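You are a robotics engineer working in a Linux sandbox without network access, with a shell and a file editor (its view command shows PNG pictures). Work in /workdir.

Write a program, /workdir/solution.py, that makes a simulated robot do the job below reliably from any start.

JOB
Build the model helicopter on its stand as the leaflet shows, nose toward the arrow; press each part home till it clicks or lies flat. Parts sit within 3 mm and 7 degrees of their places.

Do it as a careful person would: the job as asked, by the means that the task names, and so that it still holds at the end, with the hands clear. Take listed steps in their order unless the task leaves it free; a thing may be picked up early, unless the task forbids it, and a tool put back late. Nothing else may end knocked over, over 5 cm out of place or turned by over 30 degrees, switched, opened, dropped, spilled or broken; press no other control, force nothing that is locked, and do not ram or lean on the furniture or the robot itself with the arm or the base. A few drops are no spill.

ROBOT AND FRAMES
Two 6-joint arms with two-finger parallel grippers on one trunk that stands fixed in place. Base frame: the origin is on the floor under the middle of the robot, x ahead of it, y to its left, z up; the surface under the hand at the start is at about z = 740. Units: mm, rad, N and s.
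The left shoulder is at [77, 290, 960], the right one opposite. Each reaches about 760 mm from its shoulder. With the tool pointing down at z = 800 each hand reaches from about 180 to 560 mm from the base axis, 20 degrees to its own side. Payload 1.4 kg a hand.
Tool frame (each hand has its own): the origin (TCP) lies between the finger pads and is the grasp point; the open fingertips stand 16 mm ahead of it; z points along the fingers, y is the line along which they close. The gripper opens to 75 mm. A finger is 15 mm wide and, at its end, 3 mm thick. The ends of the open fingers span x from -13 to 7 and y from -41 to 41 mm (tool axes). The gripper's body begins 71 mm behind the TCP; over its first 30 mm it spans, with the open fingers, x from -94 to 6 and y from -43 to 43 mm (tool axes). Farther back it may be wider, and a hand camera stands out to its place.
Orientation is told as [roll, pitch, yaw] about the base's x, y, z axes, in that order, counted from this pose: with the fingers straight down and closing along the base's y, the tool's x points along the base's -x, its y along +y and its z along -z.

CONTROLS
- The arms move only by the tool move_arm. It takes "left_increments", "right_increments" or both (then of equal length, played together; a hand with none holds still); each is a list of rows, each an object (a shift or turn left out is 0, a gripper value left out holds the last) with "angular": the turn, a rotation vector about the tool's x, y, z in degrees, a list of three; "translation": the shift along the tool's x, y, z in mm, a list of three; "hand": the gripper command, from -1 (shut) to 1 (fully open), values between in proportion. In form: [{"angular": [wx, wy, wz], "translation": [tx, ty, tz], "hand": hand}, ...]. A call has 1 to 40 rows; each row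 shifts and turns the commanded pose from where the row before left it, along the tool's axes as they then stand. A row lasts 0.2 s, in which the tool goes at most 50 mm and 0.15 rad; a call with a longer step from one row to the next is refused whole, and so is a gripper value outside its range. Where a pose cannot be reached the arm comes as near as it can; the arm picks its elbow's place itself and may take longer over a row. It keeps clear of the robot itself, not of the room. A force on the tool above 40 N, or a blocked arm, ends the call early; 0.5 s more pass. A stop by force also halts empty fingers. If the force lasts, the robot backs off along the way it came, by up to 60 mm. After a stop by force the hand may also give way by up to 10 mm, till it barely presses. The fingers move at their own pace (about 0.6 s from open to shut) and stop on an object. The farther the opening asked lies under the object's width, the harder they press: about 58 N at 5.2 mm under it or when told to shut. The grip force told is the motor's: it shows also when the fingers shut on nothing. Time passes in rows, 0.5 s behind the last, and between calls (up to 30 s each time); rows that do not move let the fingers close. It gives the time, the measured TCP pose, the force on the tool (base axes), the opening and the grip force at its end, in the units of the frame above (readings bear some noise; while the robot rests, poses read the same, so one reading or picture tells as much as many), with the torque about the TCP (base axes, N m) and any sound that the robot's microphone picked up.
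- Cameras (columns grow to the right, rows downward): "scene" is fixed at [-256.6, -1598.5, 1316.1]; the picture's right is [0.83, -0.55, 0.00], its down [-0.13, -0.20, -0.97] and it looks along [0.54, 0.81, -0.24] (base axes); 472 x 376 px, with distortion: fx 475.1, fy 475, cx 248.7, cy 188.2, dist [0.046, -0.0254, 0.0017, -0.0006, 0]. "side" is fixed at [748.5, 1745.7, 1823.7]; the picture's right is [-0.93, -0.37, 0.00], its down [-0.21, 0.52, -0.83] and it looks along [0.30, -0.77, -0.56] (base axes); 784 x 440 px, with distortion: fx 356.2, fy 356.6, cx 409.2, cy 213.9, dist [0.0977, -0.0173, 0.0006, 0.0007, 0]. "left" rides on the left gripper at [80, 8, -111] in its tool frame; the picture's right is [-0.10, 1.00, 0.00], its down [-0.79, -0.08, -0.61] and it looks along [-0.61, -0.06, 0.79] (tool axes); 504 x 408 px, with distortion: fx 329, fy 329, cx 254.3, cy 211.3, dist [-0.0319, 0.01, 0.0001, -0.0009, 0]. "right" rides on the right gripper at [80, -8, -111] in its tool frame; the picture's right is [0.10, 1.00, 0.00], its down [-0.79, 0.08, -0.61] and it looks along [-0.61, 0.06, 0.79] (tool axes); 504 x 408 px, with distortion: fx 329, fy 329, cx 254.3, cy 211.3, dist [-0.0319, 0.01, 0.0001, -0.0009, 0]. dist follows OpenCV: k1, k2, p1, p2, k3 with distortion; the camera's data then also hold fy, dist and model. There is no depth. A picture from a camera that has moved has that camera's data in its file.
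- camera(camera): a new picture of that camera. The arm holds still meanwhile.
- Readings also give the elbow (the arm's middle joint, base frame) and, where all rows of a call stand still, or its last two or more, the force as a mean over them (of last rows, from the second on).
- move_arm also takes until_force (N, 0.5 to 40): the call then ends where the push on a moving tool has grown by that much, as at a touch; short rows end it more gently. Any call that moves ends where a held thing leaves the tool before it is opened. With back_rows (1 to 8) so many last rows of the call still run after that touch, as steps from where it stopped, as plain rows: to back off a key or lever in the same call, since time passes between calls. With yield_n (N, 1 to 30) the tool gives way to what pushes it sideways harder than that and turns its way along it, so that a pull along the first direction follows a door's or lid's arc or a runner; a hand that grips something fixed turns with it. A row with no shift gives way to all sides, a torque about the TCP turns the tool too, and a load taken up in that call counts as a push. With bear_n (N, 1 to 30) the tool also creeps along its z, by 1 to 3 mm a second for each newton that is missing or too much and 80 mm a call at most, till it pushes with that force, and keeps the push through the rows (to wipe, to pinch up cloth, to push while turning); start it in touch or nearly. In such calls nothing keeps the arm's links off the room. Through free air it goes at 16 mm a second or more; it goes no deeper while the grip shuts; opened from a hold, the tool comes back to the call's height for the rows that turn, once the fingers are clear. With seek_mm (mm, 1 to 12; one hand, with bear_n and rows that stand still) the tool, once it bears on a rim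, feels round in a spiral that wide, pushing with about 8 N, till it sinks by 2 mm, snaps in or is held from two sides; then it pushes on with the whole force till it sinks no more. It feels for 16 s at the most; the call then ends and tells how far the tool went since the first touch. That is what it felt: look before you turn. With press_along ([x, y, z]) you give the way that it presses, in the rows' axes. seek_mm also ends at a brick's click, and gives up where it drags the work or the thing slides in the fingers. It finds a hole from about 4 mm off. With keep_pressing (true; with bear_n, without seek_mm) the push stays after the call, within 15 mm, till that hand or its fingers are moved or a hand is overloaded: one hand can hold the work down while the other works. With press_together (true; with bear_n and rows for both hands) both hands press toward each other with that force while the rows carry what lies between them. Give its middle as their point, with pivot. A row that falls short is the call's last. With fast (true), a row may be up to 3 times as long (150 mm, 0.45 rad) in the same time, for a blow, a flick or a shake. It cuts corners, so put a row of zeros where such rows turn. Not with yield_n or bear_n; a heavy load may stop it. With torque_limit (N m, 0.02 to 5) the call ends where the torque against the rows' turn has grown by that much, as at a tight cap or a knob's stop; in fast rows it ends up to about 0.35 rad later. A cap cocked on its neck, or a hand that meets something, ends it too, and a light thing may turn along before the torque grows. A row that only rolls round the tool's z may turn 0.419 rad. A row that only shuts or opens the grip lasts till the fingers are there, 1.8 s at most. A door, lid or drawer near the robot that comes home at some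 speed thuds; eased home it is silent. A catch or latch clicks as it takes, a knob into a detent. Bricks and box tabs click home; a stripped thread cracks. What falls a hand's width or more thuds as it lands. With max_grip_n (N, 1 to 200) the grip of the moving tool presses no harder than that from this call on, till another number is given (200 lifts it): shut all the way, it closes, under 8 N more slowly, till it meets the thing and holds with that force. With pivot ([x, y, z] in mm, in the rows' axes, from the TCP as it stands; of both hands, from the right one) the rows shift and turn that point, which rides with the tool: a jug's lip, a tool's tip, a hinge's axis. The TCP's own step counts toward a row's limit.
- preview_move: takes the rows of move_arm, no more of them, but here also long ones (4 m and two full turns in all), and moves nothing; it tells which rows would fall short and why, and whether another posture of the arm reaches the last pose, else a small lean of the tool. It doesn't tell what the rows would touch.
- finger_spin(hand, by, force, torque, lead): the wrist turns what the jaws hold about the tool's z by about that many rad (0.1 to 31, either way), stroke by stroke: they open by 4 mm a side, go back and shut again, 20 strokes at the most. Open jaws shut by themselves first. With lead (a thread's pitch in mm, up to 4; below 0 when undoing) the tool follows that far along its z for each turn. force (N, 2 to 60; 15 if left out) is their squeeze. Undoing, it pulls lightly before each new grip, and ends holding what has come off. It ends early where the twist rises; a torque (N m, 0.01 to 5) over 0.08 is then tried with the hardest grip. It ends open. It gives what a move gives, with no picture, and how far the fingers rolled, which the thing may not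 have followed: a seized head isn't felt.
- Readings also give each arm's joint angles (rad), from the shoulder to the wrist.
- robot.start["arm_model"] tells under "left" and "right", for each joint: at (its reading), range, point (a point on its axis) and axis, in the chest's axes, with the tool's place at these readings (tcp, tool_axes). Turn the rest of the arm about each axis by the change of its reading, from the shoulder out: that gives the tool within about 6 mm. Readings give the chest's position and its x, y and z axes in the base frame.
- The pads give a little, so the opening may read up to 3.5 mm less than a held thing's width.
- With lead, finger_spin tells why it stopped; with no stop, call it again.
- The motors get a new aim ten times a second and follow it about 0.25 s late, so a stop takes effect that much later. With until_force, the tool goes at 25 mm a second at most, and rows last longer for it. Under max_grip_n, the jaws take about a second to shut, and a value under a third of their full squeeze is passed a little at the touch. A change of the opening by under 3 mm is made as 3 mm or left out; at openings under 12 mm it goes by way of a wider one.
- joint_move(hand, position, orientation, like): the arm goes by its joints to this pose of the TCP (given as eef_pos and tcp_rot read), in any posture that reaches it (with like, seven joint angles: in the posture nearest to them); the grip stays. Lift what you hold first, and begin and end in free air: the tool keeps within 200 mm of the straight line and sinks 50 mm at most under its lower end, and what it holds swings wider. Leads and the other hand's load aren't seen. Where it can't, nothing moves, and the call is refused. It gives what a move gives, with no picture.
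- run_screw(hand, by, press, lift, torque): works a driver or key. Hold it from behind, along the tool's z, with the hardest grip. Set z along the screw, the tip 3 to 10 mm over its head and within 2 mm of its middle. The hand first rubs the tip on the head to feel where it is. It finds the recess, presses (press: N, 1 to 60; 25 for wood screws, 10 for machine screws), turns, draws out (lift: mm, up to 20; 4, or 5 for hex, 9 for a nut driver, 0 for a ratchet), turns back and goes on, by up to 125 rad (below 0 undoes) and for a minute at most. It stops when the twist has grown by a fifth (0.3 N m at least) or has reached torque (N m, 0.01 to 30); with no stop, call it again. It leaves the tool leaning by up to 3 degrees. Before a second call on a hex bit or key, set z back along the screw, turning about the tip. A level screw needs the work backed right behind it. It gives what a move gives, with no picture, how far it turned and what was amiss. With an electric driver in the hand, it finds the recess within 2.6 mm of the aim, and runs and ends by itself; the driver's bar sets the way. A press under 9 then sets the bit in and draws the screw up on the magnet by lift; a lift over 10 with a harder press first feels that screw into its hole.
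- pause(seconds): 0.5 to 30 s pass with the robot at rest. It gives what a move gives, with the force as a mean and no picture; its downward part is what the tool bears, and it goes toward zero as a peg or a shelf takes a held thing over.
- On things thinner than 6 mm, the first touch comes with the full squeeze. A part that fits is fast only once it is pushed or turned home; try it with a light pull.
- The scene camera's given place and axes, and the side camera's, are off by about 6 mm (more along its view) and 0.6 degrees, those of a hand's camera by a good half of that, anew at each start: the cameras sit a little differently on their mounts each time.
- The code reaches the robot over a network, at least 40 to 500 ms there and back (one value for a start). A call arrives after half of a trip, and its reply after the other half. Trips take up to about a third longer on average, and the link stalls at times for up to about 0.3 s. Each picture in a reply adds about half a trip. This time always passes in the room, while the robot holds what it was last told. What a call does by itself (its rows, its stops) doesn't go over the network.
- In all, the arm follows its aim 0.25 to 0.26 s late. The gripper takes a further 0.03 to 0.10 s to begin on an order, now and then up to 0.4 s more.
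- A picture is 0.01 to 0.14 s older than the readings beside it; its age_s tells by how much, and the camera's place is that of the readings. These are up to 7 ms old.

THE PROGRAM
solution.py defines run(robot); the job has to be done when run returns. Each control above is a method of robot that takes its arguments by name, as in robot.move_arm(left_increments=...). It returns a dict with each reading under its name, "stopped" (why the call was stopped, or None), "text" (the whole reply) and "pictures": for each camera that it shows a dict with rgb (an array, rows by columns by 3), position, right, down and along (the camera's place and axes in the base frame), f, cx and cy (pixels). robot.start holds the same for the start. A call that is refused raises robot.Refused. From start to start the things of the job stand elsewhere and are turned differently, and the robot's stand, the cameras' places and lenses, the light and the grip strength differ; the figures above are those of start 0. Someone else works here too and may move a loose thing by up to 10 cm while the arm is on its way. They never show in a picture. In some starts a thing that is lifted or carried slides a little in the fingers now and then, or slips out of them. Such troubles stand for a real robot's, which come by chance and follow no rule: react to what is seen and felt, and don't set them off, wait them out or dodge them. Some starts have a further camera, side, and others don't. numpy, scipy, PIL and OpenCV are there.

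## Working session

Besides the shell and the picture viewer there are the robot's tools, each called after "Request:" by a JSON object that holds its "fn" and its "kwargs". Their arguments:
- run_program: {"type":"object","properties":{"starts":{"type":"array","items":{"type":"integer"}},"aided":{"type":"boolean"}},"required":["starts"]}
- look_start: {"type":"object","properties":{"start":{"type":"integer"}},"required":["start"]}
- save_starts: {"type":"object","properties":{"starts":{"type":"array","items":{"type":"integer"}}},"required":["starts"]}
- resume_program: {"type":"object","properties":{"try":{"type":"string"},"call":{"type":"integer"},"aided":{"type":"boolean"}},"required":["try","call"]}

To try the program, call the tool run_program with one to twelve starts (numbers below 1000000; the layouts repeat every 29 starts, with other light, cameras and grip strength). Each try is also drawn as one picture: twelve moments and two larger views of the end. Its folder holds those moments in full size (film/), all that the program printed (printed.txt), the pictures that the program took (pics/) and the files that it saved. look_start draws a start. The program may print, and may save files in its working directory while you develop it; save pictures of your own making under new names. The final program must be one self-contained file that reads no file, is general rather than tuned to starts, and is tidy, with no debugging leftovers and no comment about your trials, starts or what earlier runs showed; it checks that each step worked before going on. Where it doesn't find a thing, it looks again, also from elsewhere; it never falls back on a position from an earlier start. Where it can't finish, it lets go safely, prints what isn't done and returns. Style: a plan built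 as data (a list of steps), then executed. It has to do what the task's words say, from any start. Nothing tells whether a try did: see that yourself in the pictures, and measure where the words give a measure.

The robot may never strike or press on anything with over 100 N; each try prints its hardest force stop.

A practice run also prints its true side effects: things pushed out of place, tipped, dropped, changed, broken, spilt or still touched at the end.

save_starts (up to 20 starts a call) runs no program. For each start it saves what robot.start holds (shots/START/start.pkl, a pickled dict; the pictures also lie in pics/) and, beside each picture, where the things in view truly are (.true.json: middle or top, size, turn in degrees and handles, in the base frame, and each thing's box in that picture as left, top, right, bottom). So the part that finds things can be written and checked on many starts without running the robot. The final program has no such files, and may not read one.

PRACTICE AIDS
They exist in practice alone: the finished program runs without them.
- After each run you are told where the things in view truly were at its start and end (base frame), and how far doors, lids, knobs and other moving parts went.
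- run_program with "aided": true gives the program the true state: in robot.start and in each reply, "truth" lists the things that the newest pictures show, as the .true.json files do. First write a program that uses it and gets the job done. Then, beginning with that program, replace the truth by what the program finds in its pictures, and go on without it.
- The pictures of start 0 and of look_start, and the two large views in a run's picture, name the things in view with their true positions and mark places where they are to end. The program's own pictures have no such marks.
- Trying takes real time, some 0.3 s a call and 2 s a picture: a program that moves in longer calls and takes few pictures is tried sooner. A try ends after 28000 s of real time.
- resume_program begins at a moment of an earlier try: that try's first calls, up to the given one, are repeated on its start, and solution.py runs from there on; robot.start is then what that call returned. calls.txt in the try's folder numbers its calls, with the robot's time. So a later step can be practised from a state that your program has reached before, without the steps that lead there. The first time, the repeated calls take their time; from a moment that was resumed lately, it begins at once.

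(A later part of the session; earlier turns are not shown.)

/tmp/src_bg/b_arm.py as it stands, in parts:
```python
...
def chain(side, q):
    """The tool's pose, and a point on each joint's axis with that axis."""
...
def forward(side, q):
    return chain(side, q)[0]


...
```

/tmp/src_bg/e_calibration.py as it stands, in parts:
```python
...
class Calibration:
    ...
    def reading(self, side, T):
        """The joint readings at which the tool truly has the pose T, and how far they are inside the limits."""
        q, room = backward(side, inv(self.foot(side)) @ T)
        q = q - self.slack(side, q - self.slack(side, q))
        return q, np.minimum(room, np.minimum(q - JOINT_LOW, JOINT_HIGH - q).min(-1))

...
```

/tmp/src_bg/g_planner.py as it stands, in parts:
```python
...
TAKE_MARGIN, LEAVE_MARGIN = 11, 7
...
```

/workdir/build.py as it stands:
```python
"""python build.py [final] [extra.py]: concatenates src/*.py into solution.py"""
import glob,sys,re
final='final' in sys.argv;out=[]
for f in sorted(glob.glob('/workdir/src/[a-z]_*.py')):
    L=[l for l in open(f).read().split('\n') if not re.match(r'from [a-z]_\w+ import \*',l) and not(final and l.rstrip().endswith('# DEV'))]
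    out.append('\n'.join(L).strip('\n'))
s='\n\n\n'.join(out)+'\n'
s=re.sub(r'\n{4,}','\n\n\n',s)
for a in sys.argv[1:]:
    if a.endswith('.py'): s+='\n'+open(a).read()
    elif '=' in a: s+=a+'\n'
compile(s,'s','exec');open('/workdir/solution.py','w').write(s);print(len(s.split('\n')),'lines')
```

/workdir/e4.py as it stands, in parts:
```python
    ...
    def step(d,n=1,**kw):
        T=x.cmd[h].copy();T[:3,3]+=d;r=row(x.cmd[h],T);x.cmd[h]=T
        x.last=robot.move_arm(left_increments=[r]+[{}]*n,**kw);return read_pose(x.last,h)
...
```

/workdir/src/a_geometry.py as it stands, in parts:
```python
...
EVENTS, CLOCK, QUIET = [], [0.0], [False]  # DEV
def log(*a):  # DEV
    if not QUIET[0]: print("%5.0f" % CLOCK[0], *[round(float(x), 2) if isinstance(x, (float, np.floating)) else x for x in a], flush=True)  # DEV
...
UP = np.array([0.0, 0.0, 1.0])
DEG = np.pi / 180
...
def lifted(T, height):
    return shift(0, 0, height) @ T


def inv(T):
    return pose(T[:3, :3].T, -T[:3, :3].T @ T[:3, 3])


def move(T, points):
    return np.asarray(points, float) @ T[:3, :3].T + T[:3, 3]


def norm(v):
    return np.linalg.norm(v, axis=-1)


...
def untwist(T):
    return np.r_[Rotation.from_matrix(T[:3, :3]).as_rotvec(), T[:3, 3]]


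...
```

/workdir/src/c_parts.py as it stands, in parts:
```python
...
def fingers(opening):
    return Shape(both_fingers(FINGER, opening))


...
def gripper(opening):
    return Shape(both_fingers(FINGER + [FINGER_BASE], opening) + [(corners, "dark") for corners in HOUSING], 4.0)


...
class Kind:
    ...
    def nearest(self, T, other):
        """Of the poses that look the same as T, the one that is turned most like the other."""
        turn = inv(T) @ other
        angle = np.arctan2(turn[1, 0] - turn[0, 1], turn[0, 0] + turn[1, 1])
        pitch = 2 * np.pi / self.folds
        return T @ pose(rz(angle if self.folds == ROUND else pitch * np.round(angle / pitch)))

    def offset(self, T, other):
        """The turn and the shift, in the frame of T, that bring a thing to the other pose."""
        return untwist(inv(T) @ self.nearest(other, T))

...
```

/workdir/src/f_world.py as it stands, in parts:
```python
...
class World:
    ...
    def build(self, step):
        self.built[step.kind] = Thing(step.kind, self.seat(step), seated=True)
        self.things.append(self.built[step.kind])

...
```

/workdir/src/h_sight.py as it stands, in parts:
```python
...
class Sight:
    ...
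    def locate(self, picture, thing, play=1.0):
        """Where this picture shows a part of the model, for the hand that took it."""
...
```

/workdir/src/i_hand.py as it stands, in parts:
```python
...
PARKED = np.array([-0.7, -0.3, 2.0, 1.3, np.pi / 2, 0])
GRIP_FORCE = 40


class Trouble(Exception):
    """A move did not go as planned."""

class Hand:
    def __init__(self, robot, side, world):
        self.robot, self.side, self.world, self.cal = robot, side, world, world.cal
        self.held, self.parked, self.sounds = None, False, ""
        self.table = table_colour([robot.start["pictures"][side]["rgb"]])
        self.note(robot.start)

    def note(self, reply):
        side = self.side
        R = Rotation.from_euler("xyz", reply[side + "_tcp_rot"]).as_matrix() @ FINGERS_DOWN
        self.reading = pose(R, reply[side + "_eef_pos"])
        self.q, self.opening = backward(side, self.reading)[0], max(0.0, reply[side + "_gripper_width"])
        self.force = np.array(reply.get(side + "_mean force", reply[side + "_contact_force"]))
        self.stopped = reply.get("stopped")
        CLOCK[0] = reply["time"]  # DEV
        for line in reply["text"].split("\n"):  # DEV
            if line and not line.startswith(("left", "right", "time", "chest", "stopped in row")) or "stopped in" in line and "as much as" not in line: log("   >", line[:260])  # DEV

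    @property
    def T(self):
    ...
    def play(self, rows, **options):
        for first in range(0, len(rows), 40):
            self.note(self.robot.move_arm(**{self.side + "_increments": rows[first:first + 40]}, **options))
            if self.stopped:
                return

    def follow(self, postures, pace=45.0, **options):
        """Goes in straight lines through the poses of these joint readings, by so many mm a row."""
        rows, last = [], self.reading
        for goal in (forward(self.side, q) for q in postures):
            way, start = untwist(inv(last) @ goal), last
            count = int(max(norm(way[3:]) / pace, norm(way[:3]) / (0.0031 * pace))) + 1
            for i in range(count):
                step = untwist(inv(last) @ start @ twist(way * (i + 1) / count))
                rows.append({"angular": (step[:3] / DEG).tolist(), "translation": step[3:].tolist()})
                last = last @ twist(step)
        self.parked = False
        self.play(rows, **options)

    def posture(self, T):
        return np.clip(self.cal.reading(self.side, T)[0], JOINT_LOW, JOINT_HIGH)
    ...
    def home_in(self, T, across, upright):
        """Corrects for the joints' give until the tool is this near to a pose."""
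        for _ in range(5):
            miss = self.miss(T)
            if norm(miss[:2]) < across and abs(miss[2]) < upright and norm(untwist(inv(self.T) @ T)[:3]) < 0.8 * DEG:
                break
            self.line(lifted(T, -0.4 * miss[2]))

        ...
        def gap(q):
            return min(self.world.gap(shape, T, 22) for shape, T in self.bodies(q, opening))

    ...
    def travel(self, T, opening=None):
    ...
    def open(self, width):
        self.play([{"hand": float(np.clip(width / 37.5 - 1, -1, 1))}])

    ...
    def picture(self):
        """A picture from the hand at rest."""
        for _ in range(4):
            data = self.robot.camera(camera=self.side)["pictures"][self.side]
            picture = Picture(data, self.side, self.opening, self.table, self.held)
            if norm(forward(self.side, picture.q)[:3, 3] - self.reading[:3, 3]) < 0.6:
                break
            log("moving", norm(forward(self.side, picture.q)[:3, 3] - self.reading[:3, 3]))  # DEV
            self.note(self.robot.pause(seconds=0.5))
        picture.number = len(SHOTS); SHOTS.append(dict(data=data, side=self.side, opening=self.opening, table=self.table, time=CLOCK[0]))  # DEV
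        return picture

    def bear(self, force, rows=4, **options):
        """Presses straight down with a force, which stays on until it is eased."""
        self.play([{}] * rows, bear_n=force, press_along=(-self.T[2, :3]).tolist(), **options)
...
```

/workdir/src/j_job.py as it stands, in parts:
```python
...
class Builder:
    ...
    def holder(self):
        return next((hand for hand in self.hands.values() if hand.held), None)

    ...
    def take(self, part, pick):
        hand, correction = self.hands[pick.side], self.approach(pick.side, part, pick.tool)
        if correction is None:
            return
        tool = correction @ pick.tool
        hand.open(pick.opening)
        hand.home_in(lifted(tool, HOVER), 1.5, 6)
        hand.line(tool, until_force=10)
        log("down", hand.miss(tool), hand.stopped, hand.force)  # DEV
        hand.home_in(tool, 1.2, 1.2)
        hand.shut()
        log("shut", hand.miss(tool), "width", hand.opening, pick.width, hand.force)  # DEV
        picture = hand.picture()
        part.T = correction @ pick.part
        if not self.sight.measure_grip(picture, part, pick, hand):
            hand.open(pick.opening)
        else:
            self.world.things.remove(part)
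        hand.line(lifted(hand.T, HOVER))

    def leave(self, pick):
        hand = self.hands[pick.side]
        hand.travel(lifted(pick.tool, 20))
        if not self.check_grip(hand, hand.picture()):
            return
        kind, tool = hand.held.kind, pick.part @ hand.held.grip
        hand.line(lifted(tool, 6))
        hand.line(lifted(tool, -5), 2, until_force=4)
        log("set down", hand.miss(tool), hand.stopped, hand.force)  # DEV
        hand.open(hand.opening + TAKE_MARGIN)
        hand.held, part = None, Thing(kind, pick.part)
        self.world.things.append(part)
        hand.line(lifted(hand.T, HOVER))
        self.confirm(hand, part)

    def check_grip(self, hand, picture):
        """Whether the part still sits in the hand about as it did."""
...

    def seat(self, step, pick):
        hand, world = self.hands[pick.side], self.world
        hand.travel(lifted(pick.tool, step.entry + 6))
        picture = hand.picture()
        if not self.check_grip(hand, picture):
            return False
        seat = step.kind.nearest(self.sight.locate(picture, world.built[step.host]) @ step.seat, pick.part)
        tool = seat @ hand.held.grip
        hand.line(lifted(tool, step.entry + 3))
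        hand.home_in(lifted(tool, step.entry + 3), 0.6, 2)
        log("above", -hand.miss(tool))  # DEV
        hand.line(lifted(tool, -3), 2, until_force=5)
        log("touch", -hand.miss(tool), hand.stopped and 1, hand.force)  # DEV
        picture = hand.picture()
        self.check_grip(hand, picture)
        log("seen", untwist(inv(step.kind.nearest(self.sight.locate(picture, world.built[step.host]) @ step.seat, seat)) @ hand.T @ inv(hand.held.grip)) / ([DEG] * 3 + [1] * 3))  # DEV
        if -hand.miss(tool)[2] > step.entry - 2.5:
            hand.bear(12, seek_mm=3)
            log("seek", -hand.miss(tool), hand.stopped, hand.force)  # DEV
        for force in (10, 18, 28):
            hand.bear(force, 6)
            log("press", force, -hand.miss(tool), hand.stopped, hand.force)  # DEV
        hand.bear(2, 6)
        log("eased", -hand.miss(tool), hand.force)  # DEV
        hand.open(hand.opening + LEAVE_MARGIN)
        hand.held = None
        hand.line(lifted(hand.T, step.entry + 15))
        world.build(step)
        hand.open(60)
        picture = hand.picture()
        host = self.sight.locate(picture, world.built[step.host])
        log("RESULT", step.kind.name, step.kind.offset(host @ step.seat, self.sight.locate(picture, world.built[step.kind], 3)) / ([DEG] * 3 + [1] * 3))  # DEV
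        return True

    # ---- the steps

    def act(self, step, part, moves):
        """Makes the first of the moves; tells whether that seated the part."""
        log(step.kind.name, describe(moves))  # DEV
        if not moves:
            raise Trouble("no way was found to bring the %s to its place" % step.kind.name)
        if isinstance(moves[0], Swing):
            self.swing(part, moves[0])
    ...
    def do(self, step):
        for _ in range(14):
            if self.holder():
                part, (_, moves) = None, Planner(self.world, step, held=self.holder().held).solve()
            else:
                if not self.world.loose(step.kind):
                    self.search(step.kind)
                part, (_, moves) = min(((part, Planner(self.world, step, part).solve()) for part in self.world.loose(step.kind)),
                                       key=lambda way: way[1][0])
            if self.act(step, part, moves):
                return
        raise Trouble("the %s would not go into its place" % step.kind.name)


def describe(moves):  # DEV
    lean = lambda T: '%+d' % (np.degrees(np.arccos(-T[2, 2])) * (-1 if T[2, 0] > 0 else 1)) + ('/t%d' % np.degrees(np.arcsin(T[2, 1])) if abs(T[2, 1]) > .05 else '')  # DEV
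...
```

```bash
cd /workdir
python - <<'EOF'
import re
p='/workdir/src/i_hand.py';s=open(p).read()
s=s.replace('''GRIP_FORCE = 40
''','''GRIP_FORCE = 40
STIFFNESS = np.array([75, 75, 70, 10, 10, 8]) * 1000.0  # N mm / rad, joint by joint
''')
s=s.replace('''        self.stopped = reply.get("stopped")
        CLOCK[0] = reply["time"]  # DEV
        for line in reply["text"].split("\\n"):  # DEV
            if line and not line.startswith(("left", "right", "time", "chest", "stopped in row")) or "stopped in" in line and "as much as" not in line: log("   >", line[:260])  # DEV
''','''        self.torque, self.stopped = 1000 * np.array(reply[side + "_wrist_torque"]), reply.get("stopped")
        self.sounds += "".join(line for line in reply["text"].splitlines() if line.startswith("heard"))
        CLOCK[0] = reply["time"]  # DEV
        for line in reply["text"].split("\\n"):  # DEV
            if line and not line.startswith(("left_", "right_", "left joints", "right joints", "time", "chest", "head")): log("   >", line[:200].split("; the commanded")[0])  # DEV
''')
s=s.replace('''    def follow(self, postures, pace=45.0, **options):
        """Goes in straight lines through the poses of these joint readings, by so many mm a row."""
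        rows, last = [], self.reading
''','''    def follow(self, postures, pace=45.0, start=None, wait=0, **options):
        """Goes in straight lines through the poses of these joint readings, by so many mm a row."""
        rows, last = [], self.reading if start is None else forward(self.side, start)
''')
s=s.replace("self.play(rows, **options)\n\n    def posture","self.play(rows + [{}] * wait, **options)\n\n    def posture")
s=s.replace("self.reading[:3, 3]) < 0.6:","self.reading[:3, 3]) < 1.8:")
i=s.index('    def bear(')
s=s[:i]+'''    def give(self, force, point, torque=np.zeros(3)):
        """How far the joints give way to a torque and to a force at a point of the tool."""
        T, points, axes = chain(self.side, self.q)
        return (np.cross(axes, move(T, point) - points) @ force + axes @ torque) / STIFFNESS

    def push(self, force, point=np.zeros(3)):
        """Shifts the arm's aim until the tool, where it stands, pushes straight down through a point of its own."""
        aim = self.q - self.give(self.force, np.zeros(3), self.torque)
        self.follow([self.q - self.give(force * UP, point)], 6.0, aim, 3)

    def relax(self):
        for _ in range(4):
            if norm(self.force) > 2.5:
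                self.push(0.5)
SHOTS = []  # DEV
'''
open(p,'w').write(s)

p='/workdir/src/j_job.py';s=open(p).read()
i=s.index('    def seat(self, step, pick):');j=s.index('    # ---- the steps')
s=s[:i]+'''    def seat(self, step, pick):
        hand, world = self.hands[pick.side], self.world
        hand.travel(lifted(pick.tool, step.entry + 7))
        hand.sounds, sc = "", [DEG] * 3 + [1] * 3
        def look():
            picture = hand.picture()
            ok = self.check_grip(hand, picture)
            seat = step.kind.nearest(self.sight.locate(picture, world.built[step.host]) @ step.seat, pick.part)
            log("seen", untwist(inv(seat) @ hand.T @ inv(hand.held.grip)) / sc)
            return seat, ok
        def state(tag):
            log(tag, untwist(inv(seat) @ hand.T @ inv(hand.held.grip)) / sc, "F", hand.force, "w", hand.opening)
            return (hand.T @ inv(hand.held.grip) - seat)[2, 3]
        seat, ok = look()
        if not ok:
            return False
        for attempt in range(4):
            tool = seat @ hand.held.grip
            hand.home_in(lifted(tool, step.entry + 3), 0.6, 2)
            state("above")
            hand.line(lifted(tool, max(step.entry - 8, -3)), 2, wait=3)
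            height = state("down")
            seat, ok = look()
            if height < step.entry - 2:
                break
            if attempt < 3:
                hand.relax()
                hand.line(lifted(hand.T, 6))
        else:
            hand.play([{}] * 4, bear_n=8, seek_mm=3, press_along=(-hand.T[2, :3]).tolist())
            height = state("seek")
            hand.relax()
        point = inv(hand.held.grip)[:3, 3]
        for _ in range(6):
            if height < 4:
                break
            before = height
            hand.line(lifted(seat @ hand.held.grip, max(height - 25, -2)), 3, wait=3, until_force=9)
            height = state("slide")
            if height > before - 3:
                break
            if norm(hand.force) > 4:
                hand.push(2, point)
        for force in (6, 10, 14, 18, 23, 28):
            hand.push(force, point)
            state("press %d" % force)
            if hand.sounds:
                break
        look()
        hand.relax()
        state("relaxed")
        look()
        hand.open(hand.opening + LEAVE_MARGIN)
        hand.held = None
        world.build(step)
        hand.line(lifted(hand.T, 30))
        hand.open(next((w for w in (75, 55, 40) if self.world.gap(gripper(w), hand.T, 7) >= 7), hand.opening))
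        picture = hand.picture()
        host = self.sight.locate(picture, world.built[step.host])
        log("RESULT", step.kind.name, step.kind.offset(host @ step.seat, self.sight.locate(picture, world.built[step.kind], 3)) / sc)  # DEV
        if not hand.sounds and height > 6:
            raise Trouble("stuck")
        return True

'''+s[j:]
s=s.replace('''        hand.line(tool, until_force=10)''','''        hand.line(tool, until_force=12)''')
s=s.replace('''        hand.line(lifted(tool, -5), 2, until_force=4)
''','''        hand.line(lifted(tool, -4), 3, wait=3)
        hand.relax()
''')
s=s.replace('''            if self.act(step, part, moves):
                return
''','''            try:
                if self.act(step, part, moves):
                    return
            except Dropped:
                self.holder().held = None
''')
open(p,'w').write(s)
p='/workdir/src/i_hand.py';s=open(p).read()
s=s.replace('''class Hand:''','''class Dropped(Trouble):
    """The part has left the fingers."""


class Hand:''')
s=s.replace('''            if self.stopped:
                return

    def follow''','''            if self.held and "left the tool" in (self.stopped or ""):
                raise Dropped()
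            if self.stopped:
                return

    def follow''')
open(p,'w').write(s)
EOF
python build.py STEPS=14; cat > dev/pr.sh <<'EOF'
#!/bin/bash
# dev/pr.sh RUN [pattern-from] : compact print
f=$(ls -d /workdir/runs/$1*|head -1)/printed.txt
grep -v -e " find .*" $f | sed -e 's/  */ /g' -e 's/\[ /[/g' -e 's/-0\. /0 /g' -e 's/\([0-9]\)\. /\1 /g' -e 's/\([0-9]\)\.\]/\1]/g' | cut -c1-170
EOF
chmod +x dev/pr.sh
```

```text
1692 lines
```

Request:
{"fn": "run_program", "kwargs": {"starts": [0,2]}}

```text
start 0: the program ran to its end; ended at 413 s after 240 calls; force stops 0; side effects: none; picture: runs/016_start0/film.png
truly, at the start (base frame, mm): building stand middle [475.0, -10.0, 749.0], turned -90.0 degrees; flight battery middle [559.0, 420.0, 749.0], turned -98.0 degrees; swashplate middle [281.0, -204.0, 746.0], turned 137.0 degrees; lower rotor middle [628.0, 119.0, 747.0], turned -93.0 degrees; rotor spacer middle [568.0, 37.0, 749.0], turned -140.0 degrees; upper rotor middle [649.0, -174.0, 747.0], turned -93.0 degrees; landing gear middle [357.0, 197.0, 757.0], turned 132.0 degrees; helicopter frame middle [526.0, 211.0, 758.0], turned -80.0 degrees; motor middle [346.0, -267.0, 749.0], turned 82.0 degrees; motor middle [475.0, -350.0, 749.0], turned 86.0 degrees; main shaft middle [566.0, -383.0, 756.0], turned 164.0 degrees; receiver middle [551.0, -151.0, 749.0], turned 91.0 degrees; tail boom middle [410.0, -190.0, 757.0], turned 169.0 degrees; canopy middle [473.0, 423.0, 761.0], turned 73.0 degrees; flybar middle [346.0, -20.0, 749.0], turned 119.0 degrees; shaft block middle [572.0, -280.0, 755.0], turned -90.0 degrees
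truly, at the end (base frame, mm): building stand middle [475.0, -10.0, 749.0], turned -90.0 degrees; flight battery middle [559.0, 420.0, 749.0], turned -98.0 degrees; swashplate middle [281.0, -204.0, 746.0], turned 137.0 degrees; lower rotor middle [628.0, 119.0, 747.0], turned -93.0 degrees; rotor spacer middle [568.0, 37.0, 749.0], turned -140.0 degrees; upper rotor middle [649.0, -174.0, 747.0], turned -93.0 degrees; landing gear middle [475.0, -10.0, 769.0], turned 91.0 degrees; helicopter frame middle [475.0, -5.0, 798.0], turned -89.0 degrees; motor middle [474.0, 19.0, 807.0], turned 98.0 degrees; motor middle [487.0, -39.0, 815.0], turned -76.0 degrees; main shaft middle [566.0, -383.0, 756.0], turned 164.0 degrees; receiver middle [551.0, -151.0, 749.0], turned 91.0 degrees; tail boom middle [410.0, -190.0, 757.0], turned 169.0 degrees; canopy middle [473.0, 423.0, 761.0], turned 73.0 degrees; flybar middle [346.0, -20.0, 749.0], turned 119.0 degrees; shaft block middle [572.0, -280.0, 755.0], turned -90.0 degrees
 [-0.5  0.2 -0.6] w 17.5
  344 down [ 0.4  0.5 -0.1 -1.1  0.5 10. ] F [-1.9 -0.8  1.9] w 17.5
  344 in hand [0.2 0.1 0. ] [-0.1  0.  -0.1] q 0.83
  344    locate frame [ 0.2  0.1  1.3  0.2 -0.9 -0.6] q 0.72 531
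  344 seen [ 0.5  0.6 -0.  -1.7  0.2 10.3]
  349 above [-0.2 -0.2 -0.  -0.  -0.6 10.9] F [-1.1 -0.4 -0.1] w 17.5
  351 down [ 0.3  0.1  0.  -0.7  1.4 10.3] F [-3.  -0.8  2.5] w 17.5
  351 in hand [ 0.1  0.1 -0. ] [-0.   0.  -0.1] q 0.83
  351    locate frame [ 0.2  0.1  1.3  0.5 -0.7 -0.8] q 0.72 530
  351 seen [ 0.4  0.2  0.  -1.1  1.3 10.4]
  358 above [ 0.  -0.  -0.1 -0.2  0.  12. ] F [-0.6 -0.3 -0.1] w 17.5
  360 down [-0.1  0.2 -0.  -0.8  1.  10.2] F [-1.9 -1.4  2.2] w 17.5
  360 in hand [0.1 0.  0. ] [0.  0.  0.1] q 0.83
  360    locate frame [ 0.2  0.1  1.3  0.4 -0.9 -0.7] q 0.71 529
  360 seen [-0.   0.3 -0.  -0.6  1.3 10.2]
  367 above [-0.1 -0.1  0.1  0.6 -0.9 11.2] F [ 0.4 -0.6 -0.1] w 17.5
  369 down [-0.1  1.3 -0.2  0.   0.2  9.3] F [-3.3 -1.7  3.2] w 17.5
  369 in hand [ 0. -0. -0.] [ 0.1 -0.   0.1] q 0.83
  369    locate frame [ 0.2  0.1  1.4 -0.3 -1.3 -0.9] q 0.71 525
  369 seen [-0.1  1.3 -0.2  0.9  0.3  9.5]
  381    > the right tool went since the first touch: [1.2, -0.8, -3.8]
  381    > stopped in row 4 (right hand): it sank and bears again, or is held from two sides
  381 seek [-2.1  4.7  0.9  2.4  0.2  7. ] F [-3.5 -5.6  8. ] w 17.5
  389 slide [ 0.9  2.1 -0.7  1.8  6.8 10.6] F [ 1.2 -1.4  2.4] w 17.5
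  391 press 6 [ 0.8  1.5 -1.3  5.1  7.   8.4] F [-2.1  0.3  5.7] w 17.5
  394 press 10 [ 0.7  1.1 -0.8  3.4  5.3  6.6] F [ 0.8 -0.6 10. ] w 17.5
  396 press 14 [ 0.8  0.9 -0.9  4.9  5.7  5.1] F [ 2.4 -0.1 13.4] w 17.5
  398 press 18 [ 0.9  0.7 -1.2  7.   6.6  3.6] F [-1.9 -0.3 17.9] w 17.5
  400 press 23 [ 0.5  0.4 -1.   6.7  4.5  0.8] F [ 1.3  0.7 22.7] w 17.5
  402 press 28 [ 0.2  0.2 -1.2  6.6  3.7 -3.5] F [ 1.   0.  27.3] w 17.5
  402 in hand [-0.4 -2.8 -0. ] [-0.6  0.3 -2.1] q 0.79
  402    locate frame [-0.4 -0.2  1.6 -3.1 -1.4  0.2] q 0.26 492
  402 seen [ 0.4 -2.5 -2.7  8.7  3.3 -6.8]
  409 relaxed [ 1.7 -1.8 -3.4  5.6 11.7  6.4] F [-0.1 -0.4  0.6] w 17.5
  409 in hand [-0.  -0.4 -0. ] [0.2 0.1 0.1] q 0.72
  409    locate frame [ 0.3  0.1  1.1  1.8  0.2 -0.8] q 0.75 517
  409 seen [ 1.6 -2.3 -3.4  3.3 11.1  6.3]
  413    locate frame [ 0.2 -0.1  1.2  1.3  0.   0.1] q 0.72 670
  413    locate motor [-1.2  0.5 -0.1  5.1  2.1 -0.7] q 0.38 103
  413 RESULT motor [-1.3  0.7 -0.   3.8  1.4 -0.9]
Not done: stuck
  413 cpu 52.44

start 2: the program ran to its end; ended at 356 s after 169 calls; force stops 0; side effects: none; picture: runs/016_start2/film.png
truly, at the start (base frame, mm): building stand middle [385.0, 79.0, 749.0], turned 47.0 degrees; flight battery middle [394.0, 509.0, 749.0], turned -70.0 degrees; swashplate middle [280.0, -193.0, 746.0], turned 14.0 degrees; lower rotor middle [627.0, 175.0, 747.0], turned -90.0 degrees; rotor spacer middle [511.0, 20.0, 749.0], turned -97.0 degrees; upper rotor middle [644.0, -117.0, 747.0], turned -92.0 degrees; landing gear middle [314.0, 279.0, 757.0], turned -175.0 degrees; helicopter frame middle [549.0, 238.0, 758.0], turned -100.0 degrees; motor middle [458.0, -68.0, 749.0], turned -64.0 degrees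; motor middle [588.0, -37.0, 749.0], turned 139.0 degrees; main shaft middle [533.0, -238.0, 756.0], turned -3.0 degrees; receiver middle [314.0, -302.0, 749.0], turned 97.0 degrees; tail boom middle [569.0, -326.0, 757.0], turned -26.0 degrees; canopy middle [569.0, 514.0, 761.0], turned 110.0 degrees; flybar middle [391.0, -136.0, 749.0], turned -5.0 degrees; shaft block middle [572.0, -230.0, 755.0], turned -90.0 degrees
truly, at the end (base frame, mm): building stand middle [385.0, 79.0, 749.0], turned 47.0 degrees; flight battery middle [394.0, 509.0, 749.0], turned -70.0 degrees; swashplate middle [280.0, -193.0, 746.0], turned 14.0 degrees; lower rotor middle [627.0, 175.0, 747.0], turned -90.0 degrees; rotor spacer middle [511.0, 20.0, 749.0], turned -97.0 degrees; upper rotor middle [644.0, -117.0, 747.0], turned -92.0 degrees; landing gear middle [385.0, 79.0, 769.0], turned -133.0 degrees; helicopter frame middle [381.0, 75.0, 798.0], turned 47.0 degrees; motor middle [458.0, -68.0, 749.0], turned -64.0 degrees; motor middle [367.0, 62.0, 810.0], turned -119.0 degrees; main shaft middle [533.0, -238.0, 756.0], turned -3.0 degrees; receiver middle [314.0, -302.0, 749.0], turned 97.0 degrees; tail boom middle [569.0, -326.0, 757.0], turned -26.0 degrees; canopy middle [569.0, 514.0, 761.0], turned 110.0 degrees; flybar middle [391.0, -136.0, 749.0], turned -5.0 degrees; dust cover middle [265.0, -700.0, 779.0], turned -90.0 degrees
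en [ 0.1 -0.4 -0.3  0.2  0.2 14.3]
  279 above [ 0.1 -0.3 -0.1 -0.2  0.4 12.7] F [-1.4  0.3 -0.3] w 17.5
  281 down [-0.1  0.4 -0.  -0.3  0.5  7.6] F [-1.7  0.6  2.7] w 17.5
  281 in hand [-0.3 -0.7 -0. ] [ 0.2 -0.3 -0.6] q 0.86
  281    locate frame [ 0.1 -0.1 -0.4  1.   0.1 -0. ] q 0.65 517
  281 seen [-0.4 -0.3 -0.  -0.3  0.4  7.1]
  288 above [ 0.2 -0.   0.2  0.1  0.3 12.8] F [-0.4 -0.2 -1.6] w 17.5
  291 down [ 0.   0.3 -0.2 -0.4  0.8  7.4] F [-1.1  0.1  2.2] w 17.5
  291 in hand [-0.  -0.3  0. ] [ 0.  -0.1 -0.4] q 0.88
  291    locate frame [ 0.1 -0.1 -0.5  0.7 -0.1 -0.5] q 0.66 522
  291 seen [ 0.  -0.1 -0.2 -0.7  0.6  7.5]
  296 above [-0.1  0.   0.  -0.1  0.3 11.3] F [ 1.3 -0.9 -0.1] w 17.5
  298 down [ 0.3 -0.  -0.1 -0.1  0.2  7.4] F [-1.4  1.   2. ] w 17.5
  298 in hand [ 0.1 -0.1  0. ] [-0.   0.  -0.2] q 0.86
  298    locate frame [ 0.2 -0.  -0.5  0.1  0.  -0.2] q 0.65 518
  298 seen [ 0.4 -0.1 -0.1 -0.7  0.3  6.9]
  304 above [-0.1 -0.1  0.2 -0.3  0.1 11.3] F [ 0.2 -0.5 -1. ] w 17.5
  307 down [ 0.7 -0.2  0.   0.2  2.1  8. ] F [-0.2 -0.5  1.9] w 17.5
  307 in hand [-0.2  0.1  0. ] [-0.1 -0.1 -0.2] q 0.84
  307    locate frame [ 0.  -0.1 -0.4  0.8 -0.  -0.3] q 0.67 502
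  307 seen [ 0.4 -0.2  0.   0.9  2.   7.9]
  325    > the left tool went since the first touch: [-0.3, 0.5, -1.3]
  325 seek [ 2.1  6.8 -3.  -2.   2.6  5.6] F [-2.  -0.4  8.6] w 17.5
  332 slide [ 0.1  1.6 -0.6 -1.   0.4  6.5] F [-0.2 -0.8  3.4] w 17.5
  334 press 6 [ 0.2  1.1 -0.4  1.   0.9  5.4] F [-0.6  1.8  6.5] w 17.5
  336 press 10 [ 0.7  0.6  0.3 -0.3 -0.   5.1] F [ 0.  -1.5 10.5] w 17.5
  339 press 14 [ 0.9  0.3  0.4  1.7 -0.1  4.2] F [-0.8  1.8 13.2] w 17.5
  341 press 18 [ 1.4  0.   1.3  1.1 -1.   3.4] F [-0.1  0.4 19.1] w 17.5
  343 press 23 [ 2.1 -1.   2.4 -0.9 -1.9 -3.3] F [ 1.  -0.2 21.6] w 17.5
  345 press 28 [ 1.8 -1.2  2.5 -0.7 -2.5 -4.2] F [-0.2  1.3 28.3] w 17.5
  345 in hand [ 3.1 -2.6  0. ] [-2.3  1.  -2.3] q 0.57
  345    locate frame [ 0.1  0.7  0.3 -2.8  3.2 -2. ] q 0.43 507
  345 seen [ 5.  -2.9  5.  -6.6  1.4 -5.1]
  351 relaxed [ 6.2 -2.7  5.7 -5.2  1.2 -1.4] F [ 1.   0.5 -0.2] w 17.5
  351 in hand [ 0.2 -0.   0. ] [-0.   0.  -0.2] q 0.58
  351    locate frame [ 0.1 -0.2 -0.6 -0.6 -0.  -0.6] q 0.65 519
  351 seen [ 6.5 -2.8  5.7 -6.7  1.4 -1.3]
  356    locate frame [ 0.1  0.2 -0.6 -0.8  0.2  0. ] q 0.67 704
  356    locate motor [ 0.5  0.8 -0.1 -4.   0.7  1.1] q 0.58 80
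  356 RESULT motor [ 0.4  0.6 -0.  -3.3  0.3  0.9]
Not done: stuck
  356 cpu 52.39
```

```bash
cd /workdir && dev/pr.sh 016_start0 | sed -n 1,75p; echo; dev/pr.sh 016_start2 | sed -n 1,62p; python dev/lv.py 016_start0 list | tail -22
```

```text
 107 landing gear l+14w29 l+14w29
 154 down [-1.2 2.1 -0.5] None [0.7 -0.2 0.3]
 156 shut [0.5 -0.9 0.2] width 29.3 29.6 [-0.2 -0.2 0.7]
 156 grip [0.1 0.5 0.2 0.6 0 0.6] q 0.78 461
 157 landing gear l+14w29
 165 in hand [-0.1 -0.3 0 ] [0.1 0 0.1] q 0.78
 165 locate stand [0.2 -0.2 -0.1 0.8 -0.8 0.4] q 0.8 388
 165 seen [-0.6 0.2 -0.1 -1 -1.5 10.6]
 167 above [0 -0.3 0 0.3 0.4 10.2] F [-4.8 3.2 0.2] w 29.3
 169 down [0.5 -0.2 0 1.3 1.3 8.7] F [-1.1 0.6 2.1] w 29.3
 169 in hand [-0.1 0 0 ] [0 0 0] q 0.78
 169 locate stand [0.4 -0.1 -0.1 0.4 -0.6 0.3] q 0.77 392
 169 seen [0.2 -0.2 0 1.8 1.2 8.7]
 174 above [0.3 0.2 -0.1 0.7 0.8 9 ] F [0.8 -1.4 -0.3] w 29.3
 176 down [0.2 -0.1 0.2 -0.5 0.8 3 ] F [0.1 -0.2 1.9] w 29.3
 176 in hand [-0.1 -0.4 0 ] [0.1 0 0.2] q 0.8
 176 locate stand [0.2 -0.2 0 -0.6 0.1 0.4] q 0.79 459
 176 seen [0.3 -0.4 0.1 0.6 0.1 3.1]
 178 press 6 [0.2 -0.5 0.1 0.9 -1.1 1.9] F [-0.3 0.9 4.1] w 29.3
 181 press 10 [-0.2 -0.2 0.5 -1.8 -2.2 0.2] F [0.5 -0.5 10.7] w 29.3
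 183 > heard: snap
 183 press 14 [0.2 -0.6 0.3 -0.2 -2.2 -1.6] F [3.4 -1.9 14.2] w 29.3
 183 in hand [-0.7 0.9 0 ] [-0.4 -0.3 0.1] q 0.79
 183 locate stand [0 0.2 -0.1 -1.3 -2.3 -2.6] q 0.77 495
 183 seen [-0.3 -0.1 0.5 0 -0.1 1.4]
 192 relaxed [0.5 -1.3 0.4 1.1 0.9 1.8] F [0.6 0.4 -0.2] w 29.3
 192 in hand [-0.5 0.4 0.1] [-0.1 -0.2 0.3] q 0.78
 192 locate stand [0.4 -0.3 0 0.1 1 0.9] q 0.78 484
 192 seen [-0.3 -0.7 0.5 0.3 -0.1 1.5]
 196 locate stand [0.1 0 0.1 -0.9 0.5 0.8] q 0.73 475
 196 locate landing gear [-0.2 -0.2 0.5 -1.4 0.6 1.8] q 0.82 538
 196 RESULT landing gear [-0.3 -0.2 0.4 -0.5 0.1 1.1]
 196 frame l+14w13 l+14w13
 205 down [-0.8 -0.6 -0.9] None [0.4 0 0.6]
 207 shut [-0.5 -0.8 0.5] width 12.5 13.8 [-0.7 0.3 0.2]
 207 grip [0.2 0.1 0.3 1.3 0.1 1.1] q 0.77 583
 208 frame l+14w12
 212 in hand [0.1 0 0.2] [-0.1 0 0.1] q 0.77
 212 locate landing gear [0.1 -0.3 0.4 0.7 -0.7 0.7] q 0.79 265
 212 seen [0.1 0.4 -0.2 -1.3 2.2 10.9]
 216 above [0 -0.1 -0.1 -0.9 -0.3 6.9] F [-3.4 2.9 -0.3] w 12.5
 219 down [0.3 -0.1 0.1 1.1 0.5 4.9] F [-2.4 1.8 -0.1] w 12.5
 219 in hand [0 -0.1 0.1] [0.1 0 0 ] q 0.76
 219 locate landing gear [-0.8 -0.2 0.4 0.2 -0.7 1.3] q 0.89 271
 219 seen [1.2 -0.4 0.2 1.6 0 4.3]
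 235 above [0.1 -0.1 0 -0.5 0 6.1] F [5.3 -4.6 -0.6] w 12.5
 237 down [0.3 -0.2 0 -0.1 0.6 2.4] F [-0.3 -0.2 1 ] w 12.5
 237 in hand [0 -0.1 0.8] [0 0 -0] q 0.75
 237 locate landing gear [0.2 -0.3 0.6 -0.7 0.1 1.7] q 0.9 286
 237 seen [-0.6 -0.2 0.6 0.9 0.3 1.9]
 239 press 6 [-0.7 0.2 0.1 0.7 -0.3 0.1] F [-2.3 1.4 3.9] w 12.5
 242 press 10 [-0.7 0.5 -0.1 -0.8 -1.9 -1.5] F [1.8 -1 11.4] w 12.5
 244 press 14 [-0.5 0.6 -0.5 -1 -0.4 -1.9] F [-0.6 -0.1 13.4] w 12.5
 246 > heard: snap
 246 press 18 [-0.6 0.7 -0.6 -0.4 -1.8 -3.9] F [-1.9 1 17.9] w 12.2
 246 in hand [0.1 -0.7 1.3] [0.5 0.1 -0.2] q 0.72
 246 locate landing gear [0 0.1 0.5 -2 -1.8 -1.9] q 0.89 259
 246 seen [-0.3 -0.4 0.7 1.2 0 -0.5]
 250 relaxed [-0.7 0 0.1 1.1 -0.6 -0.7] F [-1.3 1 -0.2] w 12.5
 250 in hand [0.4 0.1 0.9] [-0.2 0.1 0.2] q 0.76
 250 locate landing gear [0.4 -0.3 0.5 -0.6 -0.7 1.3] q 0.88 283
 250 seen [-0.5 0.1 1 0.7 0.3 0 ]
 253 locate landing gear [0.6 -0.4 0.5 0.5 -0.5 1.6] q 0.86 311
 253 locate frame [0.3 -0.4 1.4 0.4 -0.5 1.7] q 0.8 821
 253 RESULT frame [-0.3 0.1 0.9 0.1 0.3 0.2]
 253 motor l+45w18 l-45w18
 264 down [0 -1.1 -1.5] None [-1.9 1.8 0.7]
 266 shut [-0.5 0.5 0.2] width 17.5 18.4 [-0.6 1.4 0.2]
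 266 grip [-1.1 -0.2 -1.2 -0.7 0.4 -0.2] q 0.64 54
 268 motor l-44w17
 276 in hand [-0.5 7.7 0 ] [-2.1 0 -3.8] q 0.88
 276 locate frame [0 -0.2 1.2 -0.4 0.5 0.3] q 0.84 555
 276 seen [-0.9 7.5 -0.5 -3 -2 11.6]
 276 motor l-37w17
 278 in hand [0 0 0] [0 0 -0.9] q 0.87

 123 landing gear l+0w29 l+0w29
 171 down [-0.4 -0.1 -1.4] None [-0.4 -0.8 -0.1]
 174 shut [-0.2 -1 0 ] width 29.4 29.6 [0.1 0 0.4]
 174 grip [-0.3 -0.2 0 1.5 0 -0.1] q 0.68 450
 175 landing gear l+0w29
 180 in hand [-0.1 0.3 -0.1] [-0.2 -0.1 0 ] q 0.76
 180 locate stand [0.2 0.3 0 0.2 -0.5 -0.7] q 0.67 404
 180 seen [-0.5 -0.2 0.2 2 -2 16.9]
 183 above [-0.1 -0.1 -0.2 -0.5 0.1 11.6] F [-0.9 0.3 0.1] w 29.4
 185 down [-0.2 0 -0.2 0.2 -0.5 2.4] F [-0.5 0.6 2.5] w 29.4
 185 in hand [0.1 -0.5 0 ] [0.2 0.1 0.3] q 0.71
 185 locate stand [0.1 0 0.1 0.8 -0.5 -0.6] q 0.7 512
 185 seen [-0.1 -0.2 -0.4 -0.1 -0.5 2.6]
 188 press 6 [0.1 0.1 -0.4 -0.1 -0.1 2.1] F [-1.3 1.5 5.9] w 29.4
 190 press 10 [0.3 -0.1 -0.6 0.8 1.5 1.7] F [-0.7 0 9.9] w 29.4
 192 > heard: snap
 192 press 14 [-0.1 -0.3 -0.8 0.8 1.1 0.4] F [1.2 0.1 14.5] w 29.4
 192 in hand [-0.1 0 0 ] [0 0 0] q 0.71
 192 locate stand [0.5 -0.1 -0.1 1.3 0.6 -1.4] q 0.65 514
 192 seen [-0.6 -0.2 -0.5 0.3 0.1 1.1]
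 195 relaxed [-0.2 0.1 -0.6 0.8 0.3 1.2] F [-2.1 0.5 -0.9] w 29.4
 195 in hand [0 0 0] [0 0 0] q 0.69
 195 locate stand [0.3 0.1 0.1 1.4 -0.2 -0.6] q 0.62 513
 195 seen [-0.4 0 -0.6 0.2 0.1 1.3]
 199 locate stand [0 0.4 0.1 1.1 -0.2 -0.5] q 0.63 601
 199 locate landing gear [-0.3 0.2 -0.3 0.7 -0.2 1 ] q 0.74 584
 199 RESULT landing gear [-0.4 -0.2 -0.4 -0.5 0 1.5]
 199 frame l+0w32 l+0w32
 215 down [0.1 -1.5 -0.6] None [-3.5 1.1 0.5]
 217 shut [-0.6 0.1 0.1] width 31.4 32.0 [0.5 -0.2 0.9]
 217 grip [-0.1 -0.1 -0.4 0.8 0 -0.7] q 0.68 496
 219 frame l+0w31
 230 in hand [0.3 -0.3 0.2] [0.1 0 0 ] q 0.59
 230 locate landing gear [-0.2 0 -0.5 -0.6 -1.4 1.1] q 0.7 218
 230 seen [0.8 -0.3 0.7 1.1 2.1 10.8]
 231 above [0.1 0 0.2 0.1 0.5 9.4] F [0 -0.8 -0.5] w 31.4
 234 down [-0.2 -0.2 0.2 1.2 -0.8 0 ] F [-0.2 0.7 2.2] w 31.4
 234 in hand [0 -0.4 0.1] [0.2 0 -0.1] q 0.62
 234 locate landing gear [-0.1 0 -0.4 -0.5 -1.7 0.7] q 0.75 240
 234 seen [-0.2 -0.5 0.2 1.3 -0.5 0.3]
 236 press 6 [-0.6 -0.8 0 2.3 -0.2 -0.3] F [0.2 0 5.9] w 31.4
 238 press 10 [-0.3 -0.8 0 2.6 -0.1 -0.7] F [-2 1 9.3] w 31.4
 240 press 14 [-0.3 -1 0 3.1 0.8 -0.9] F [-0.4 -0.1 14.3] w 31.4
 242 > heard: snap
 242 press 18 [-0.2 -0.9 -0.2 2.4 1 -1.8] F [0.2 -0.1 19.1] w 31.4
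 242 in hand [0 -0.2 0 ] [0.1 0 0 ] q 0.62
 242 locate landing gear [0 -0.2 -0.5 0.5 -0.2 0 ] q 0.79 222
 242 seen [-0.3 -0.9 -0.1 1.6 -0.4 -1.1]
 249 relaxed [-0.6 -0.8 -0.4 0.7 0 -1.1] F [0.2 0.1 0.3] w 31.4
 249 in hand [0.1 0.1 0 ] [0 0 -0.1] q 0.59
 249 locate landing gear [-0.1 -0.1 -0.6 -1 -1.6 0.8] q 0.72 245
 249 seen [-0.5 -0.7 -0.2 1.2 -0.2 -1.2]
 253 locate landing gear [-0.2 0.2 -0.6 -1 -1.6 1 ] q 0.71 349
 253 locate frame [0 -0.1 -0.6 -0.5 -1.4 0 ] q 0.66 639
 253 RESULT frame [0.2 -0.3 0 0.4 0.1 -1.1]
 253 motor l+45w18 l-45w18
 266 down [-0.4 0.7 -0.1] None [0.1 0.1 0.4]
 267 shut [-0.9 1 0.2] width 17.5 18.4 [-1.1 0.5 0.6]
 267 grip [0.4 -0.1 0.4 -0.5 -0.1 0.8] q 0.54 104
 269 motor l-44w17
 277 in hand [0.1 -0.5 0 ] [-0.3 0 -0.7] q 0.81
 277 locate frame [0.1 -0.1 -0.4 1.2 0 0 ] q 0.67 526
37 246 l held:frame:0.72 locate:landing gear:0.89
38 250 l held:frame:0.76 locate:landing gear:0.88
39 253 l locate:landing gear:0.86 locate:frame:0.80
40 258 l measure:motor:0.68
41 266 l grip:motor:0.64
42 276 l held:motor:0.88 locate:frame:0.84
43 278 l held:motor:0.87 locate:frame:0.80
44 281 l held:motor:0.85 locate:frame:0.82
45 284 l held:motor:0.79 locate:frame:0.81
46 299 l held:motor:0.80 locate:frame:0.34
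47 306 l held:motor:0.81 locate:frame:0.81
48 310 l locate:frame:0.80 locate:motor:0.84
49 323 r measure:motor:0.67
50 331 r grip:motor:0.74
51 340 r held:motor:0.82 locate:frame:0.71
52 344 r held:motor:0.83 locate:frame:0.72
53 351 r held:motor:0.83 locate:frame:0.72
54 360 r held:motor:0.83 locate:frame:0.71
55 369 r held:motor:0.83 locate:frame:0.71
56 402 r held:motor:0.79 locate:frame:0.26
57 409 r held:motor:0.72 locate:frame:0.75
58 413 r locate:frame:0.72 locate:motor:0.38
```

```bash
cd /workdir && dev/pr.sh 016_start0 | sed -n 76,112p; python dev/lv.py 016_start0 43 44 45 46 48 52 55 56 58 z=3 bright
```

```text
 278 locate frame [0.1 -0.2 1 -0.1 -0.4 1.2] q 0.8 552
 278 seen [0.4 0 0.3 -0.3 -0.3 13 ]
 278 above [0.4 0 0.3 -0.3 -0.3 13 ] F [0.3 0.2 -0.6] w 17.5
 281 down [-0.6 0 0 -1.5 -1.6 9.8] F [-0.9 0.3 0.6] w 17.5
 281 in hand [0 0 -0] [0 0 -0.4] q 0.85
 281 locate frame [0.1 -0.2 1.1 -0.5 0.3 0.7] q 0.82 557
 281 seen [-0.6 0.1 0 -2 -1.1 10 ]
 282 above [-0.3 0 0.2 -0.5 -0.3 11.3] F [3.8 -0.1 -0.8] w 17.5
 284 down [-0.9 0.1 0.1 -1.6 -1.8 4.1] F [0 0.4 0.6] w 17.5
 284 in hand [0 -0.2 0 ] [0.1 0 -0.2] q 0.79
 284 locate frame [0.2 -0.3 1.1 -0.9 0.6 0.8] q 0.81 554
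 284 seen [-0.7 -0.2 0.1 -1.9 -1.6 3.8]
 286 slide [-0.1 0.4 -0.4 -2.6 -0.4 -0.2] F [-1.3 -0.1 0.4] w 17.5
 288 press 6 [0.1 0 -0.8 -1.6 1.1 -6.6] F [-0.6 -0.7 4.9] w 17.5
 291 press 10 [0.2 0 -1.1 -2.8 2.3 -8.2] F [0.8 -0.2 10.2] w 17.5
 293 press 14 [-0.1 -0.3 -1.1 -1.9 1.5 -9.3] F [0.8 -0.8 13.7] w 17.5
 295 press 18 [-0.3 -0.4 -1.2 -2.5 1.4 -10.4] F [0.8 0.7 18.8] w 17.5
 297 press 23 [-0.2 -0.6 -1 -1.9 1.5 -11.7] F [-1.1 1 22.7] w 17.5
 299 press 28 [0.1 -0.9 -1.1 -0.5 4.5 -14.9] F [1.3 0.1 27.5] w 17.5
 299 in hand [0 -0.1 0 ] [0.1 0 0 ] q 0.8
 299 locate frame [0.1 0.7 0.7 -0.2 -2.3 -3.2] q 0.34 512
 299 seen [-0.3 -0.1 -1.1 0.9 2 -11.3]
 306 relaxed [-1.1 0.2 -0.8 -2.1 -1.1 -4.2] F [-2.2 -0.2 0.5] w 17.5
 306 in hand [0 -0.1 0 ] [0 0 0.1] q 0.81
 306 locate frame [0.2 -0.2 1.3 -2.3 1.5 0.6] q 0.81 546
 306 seen [-1.1 0.2 -0.8 -3.6 -0.7 -3.9]
 310 locate frame [0 -0.2 1.3 -1 0.7 1.1] q 0.8 754
 310 locate motor [-0.2 0 0.2 -1 0.2 0.8] q 0.84 61
 310 RESULT motor [-0.2 0.1 0 0 0.1 -0.2]
 310 motor r+40w18 r-50w18
 326 down [0.9 -1.1 -0.2] None [0.6 -0.6 0.2]
 331 shut [-0.1 0.5 -0.3] width 17.5 18.4 [-0.2 0.2 0.2]
 331 grip [0.6 0 0.4 -0.6 0.4 0.7] q 0.74 115
 332 motor r-50w17
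 340 in hand [0.4 0 0 ] [0 0 -0.2] q 0.82
 340 locate frame [0.1 0.1 1.3 -0.2 -1.4 -0.2] q 0.71 533
 340 seen [0.1 -0.1 0.2 0.3 0.6 13.5]
```

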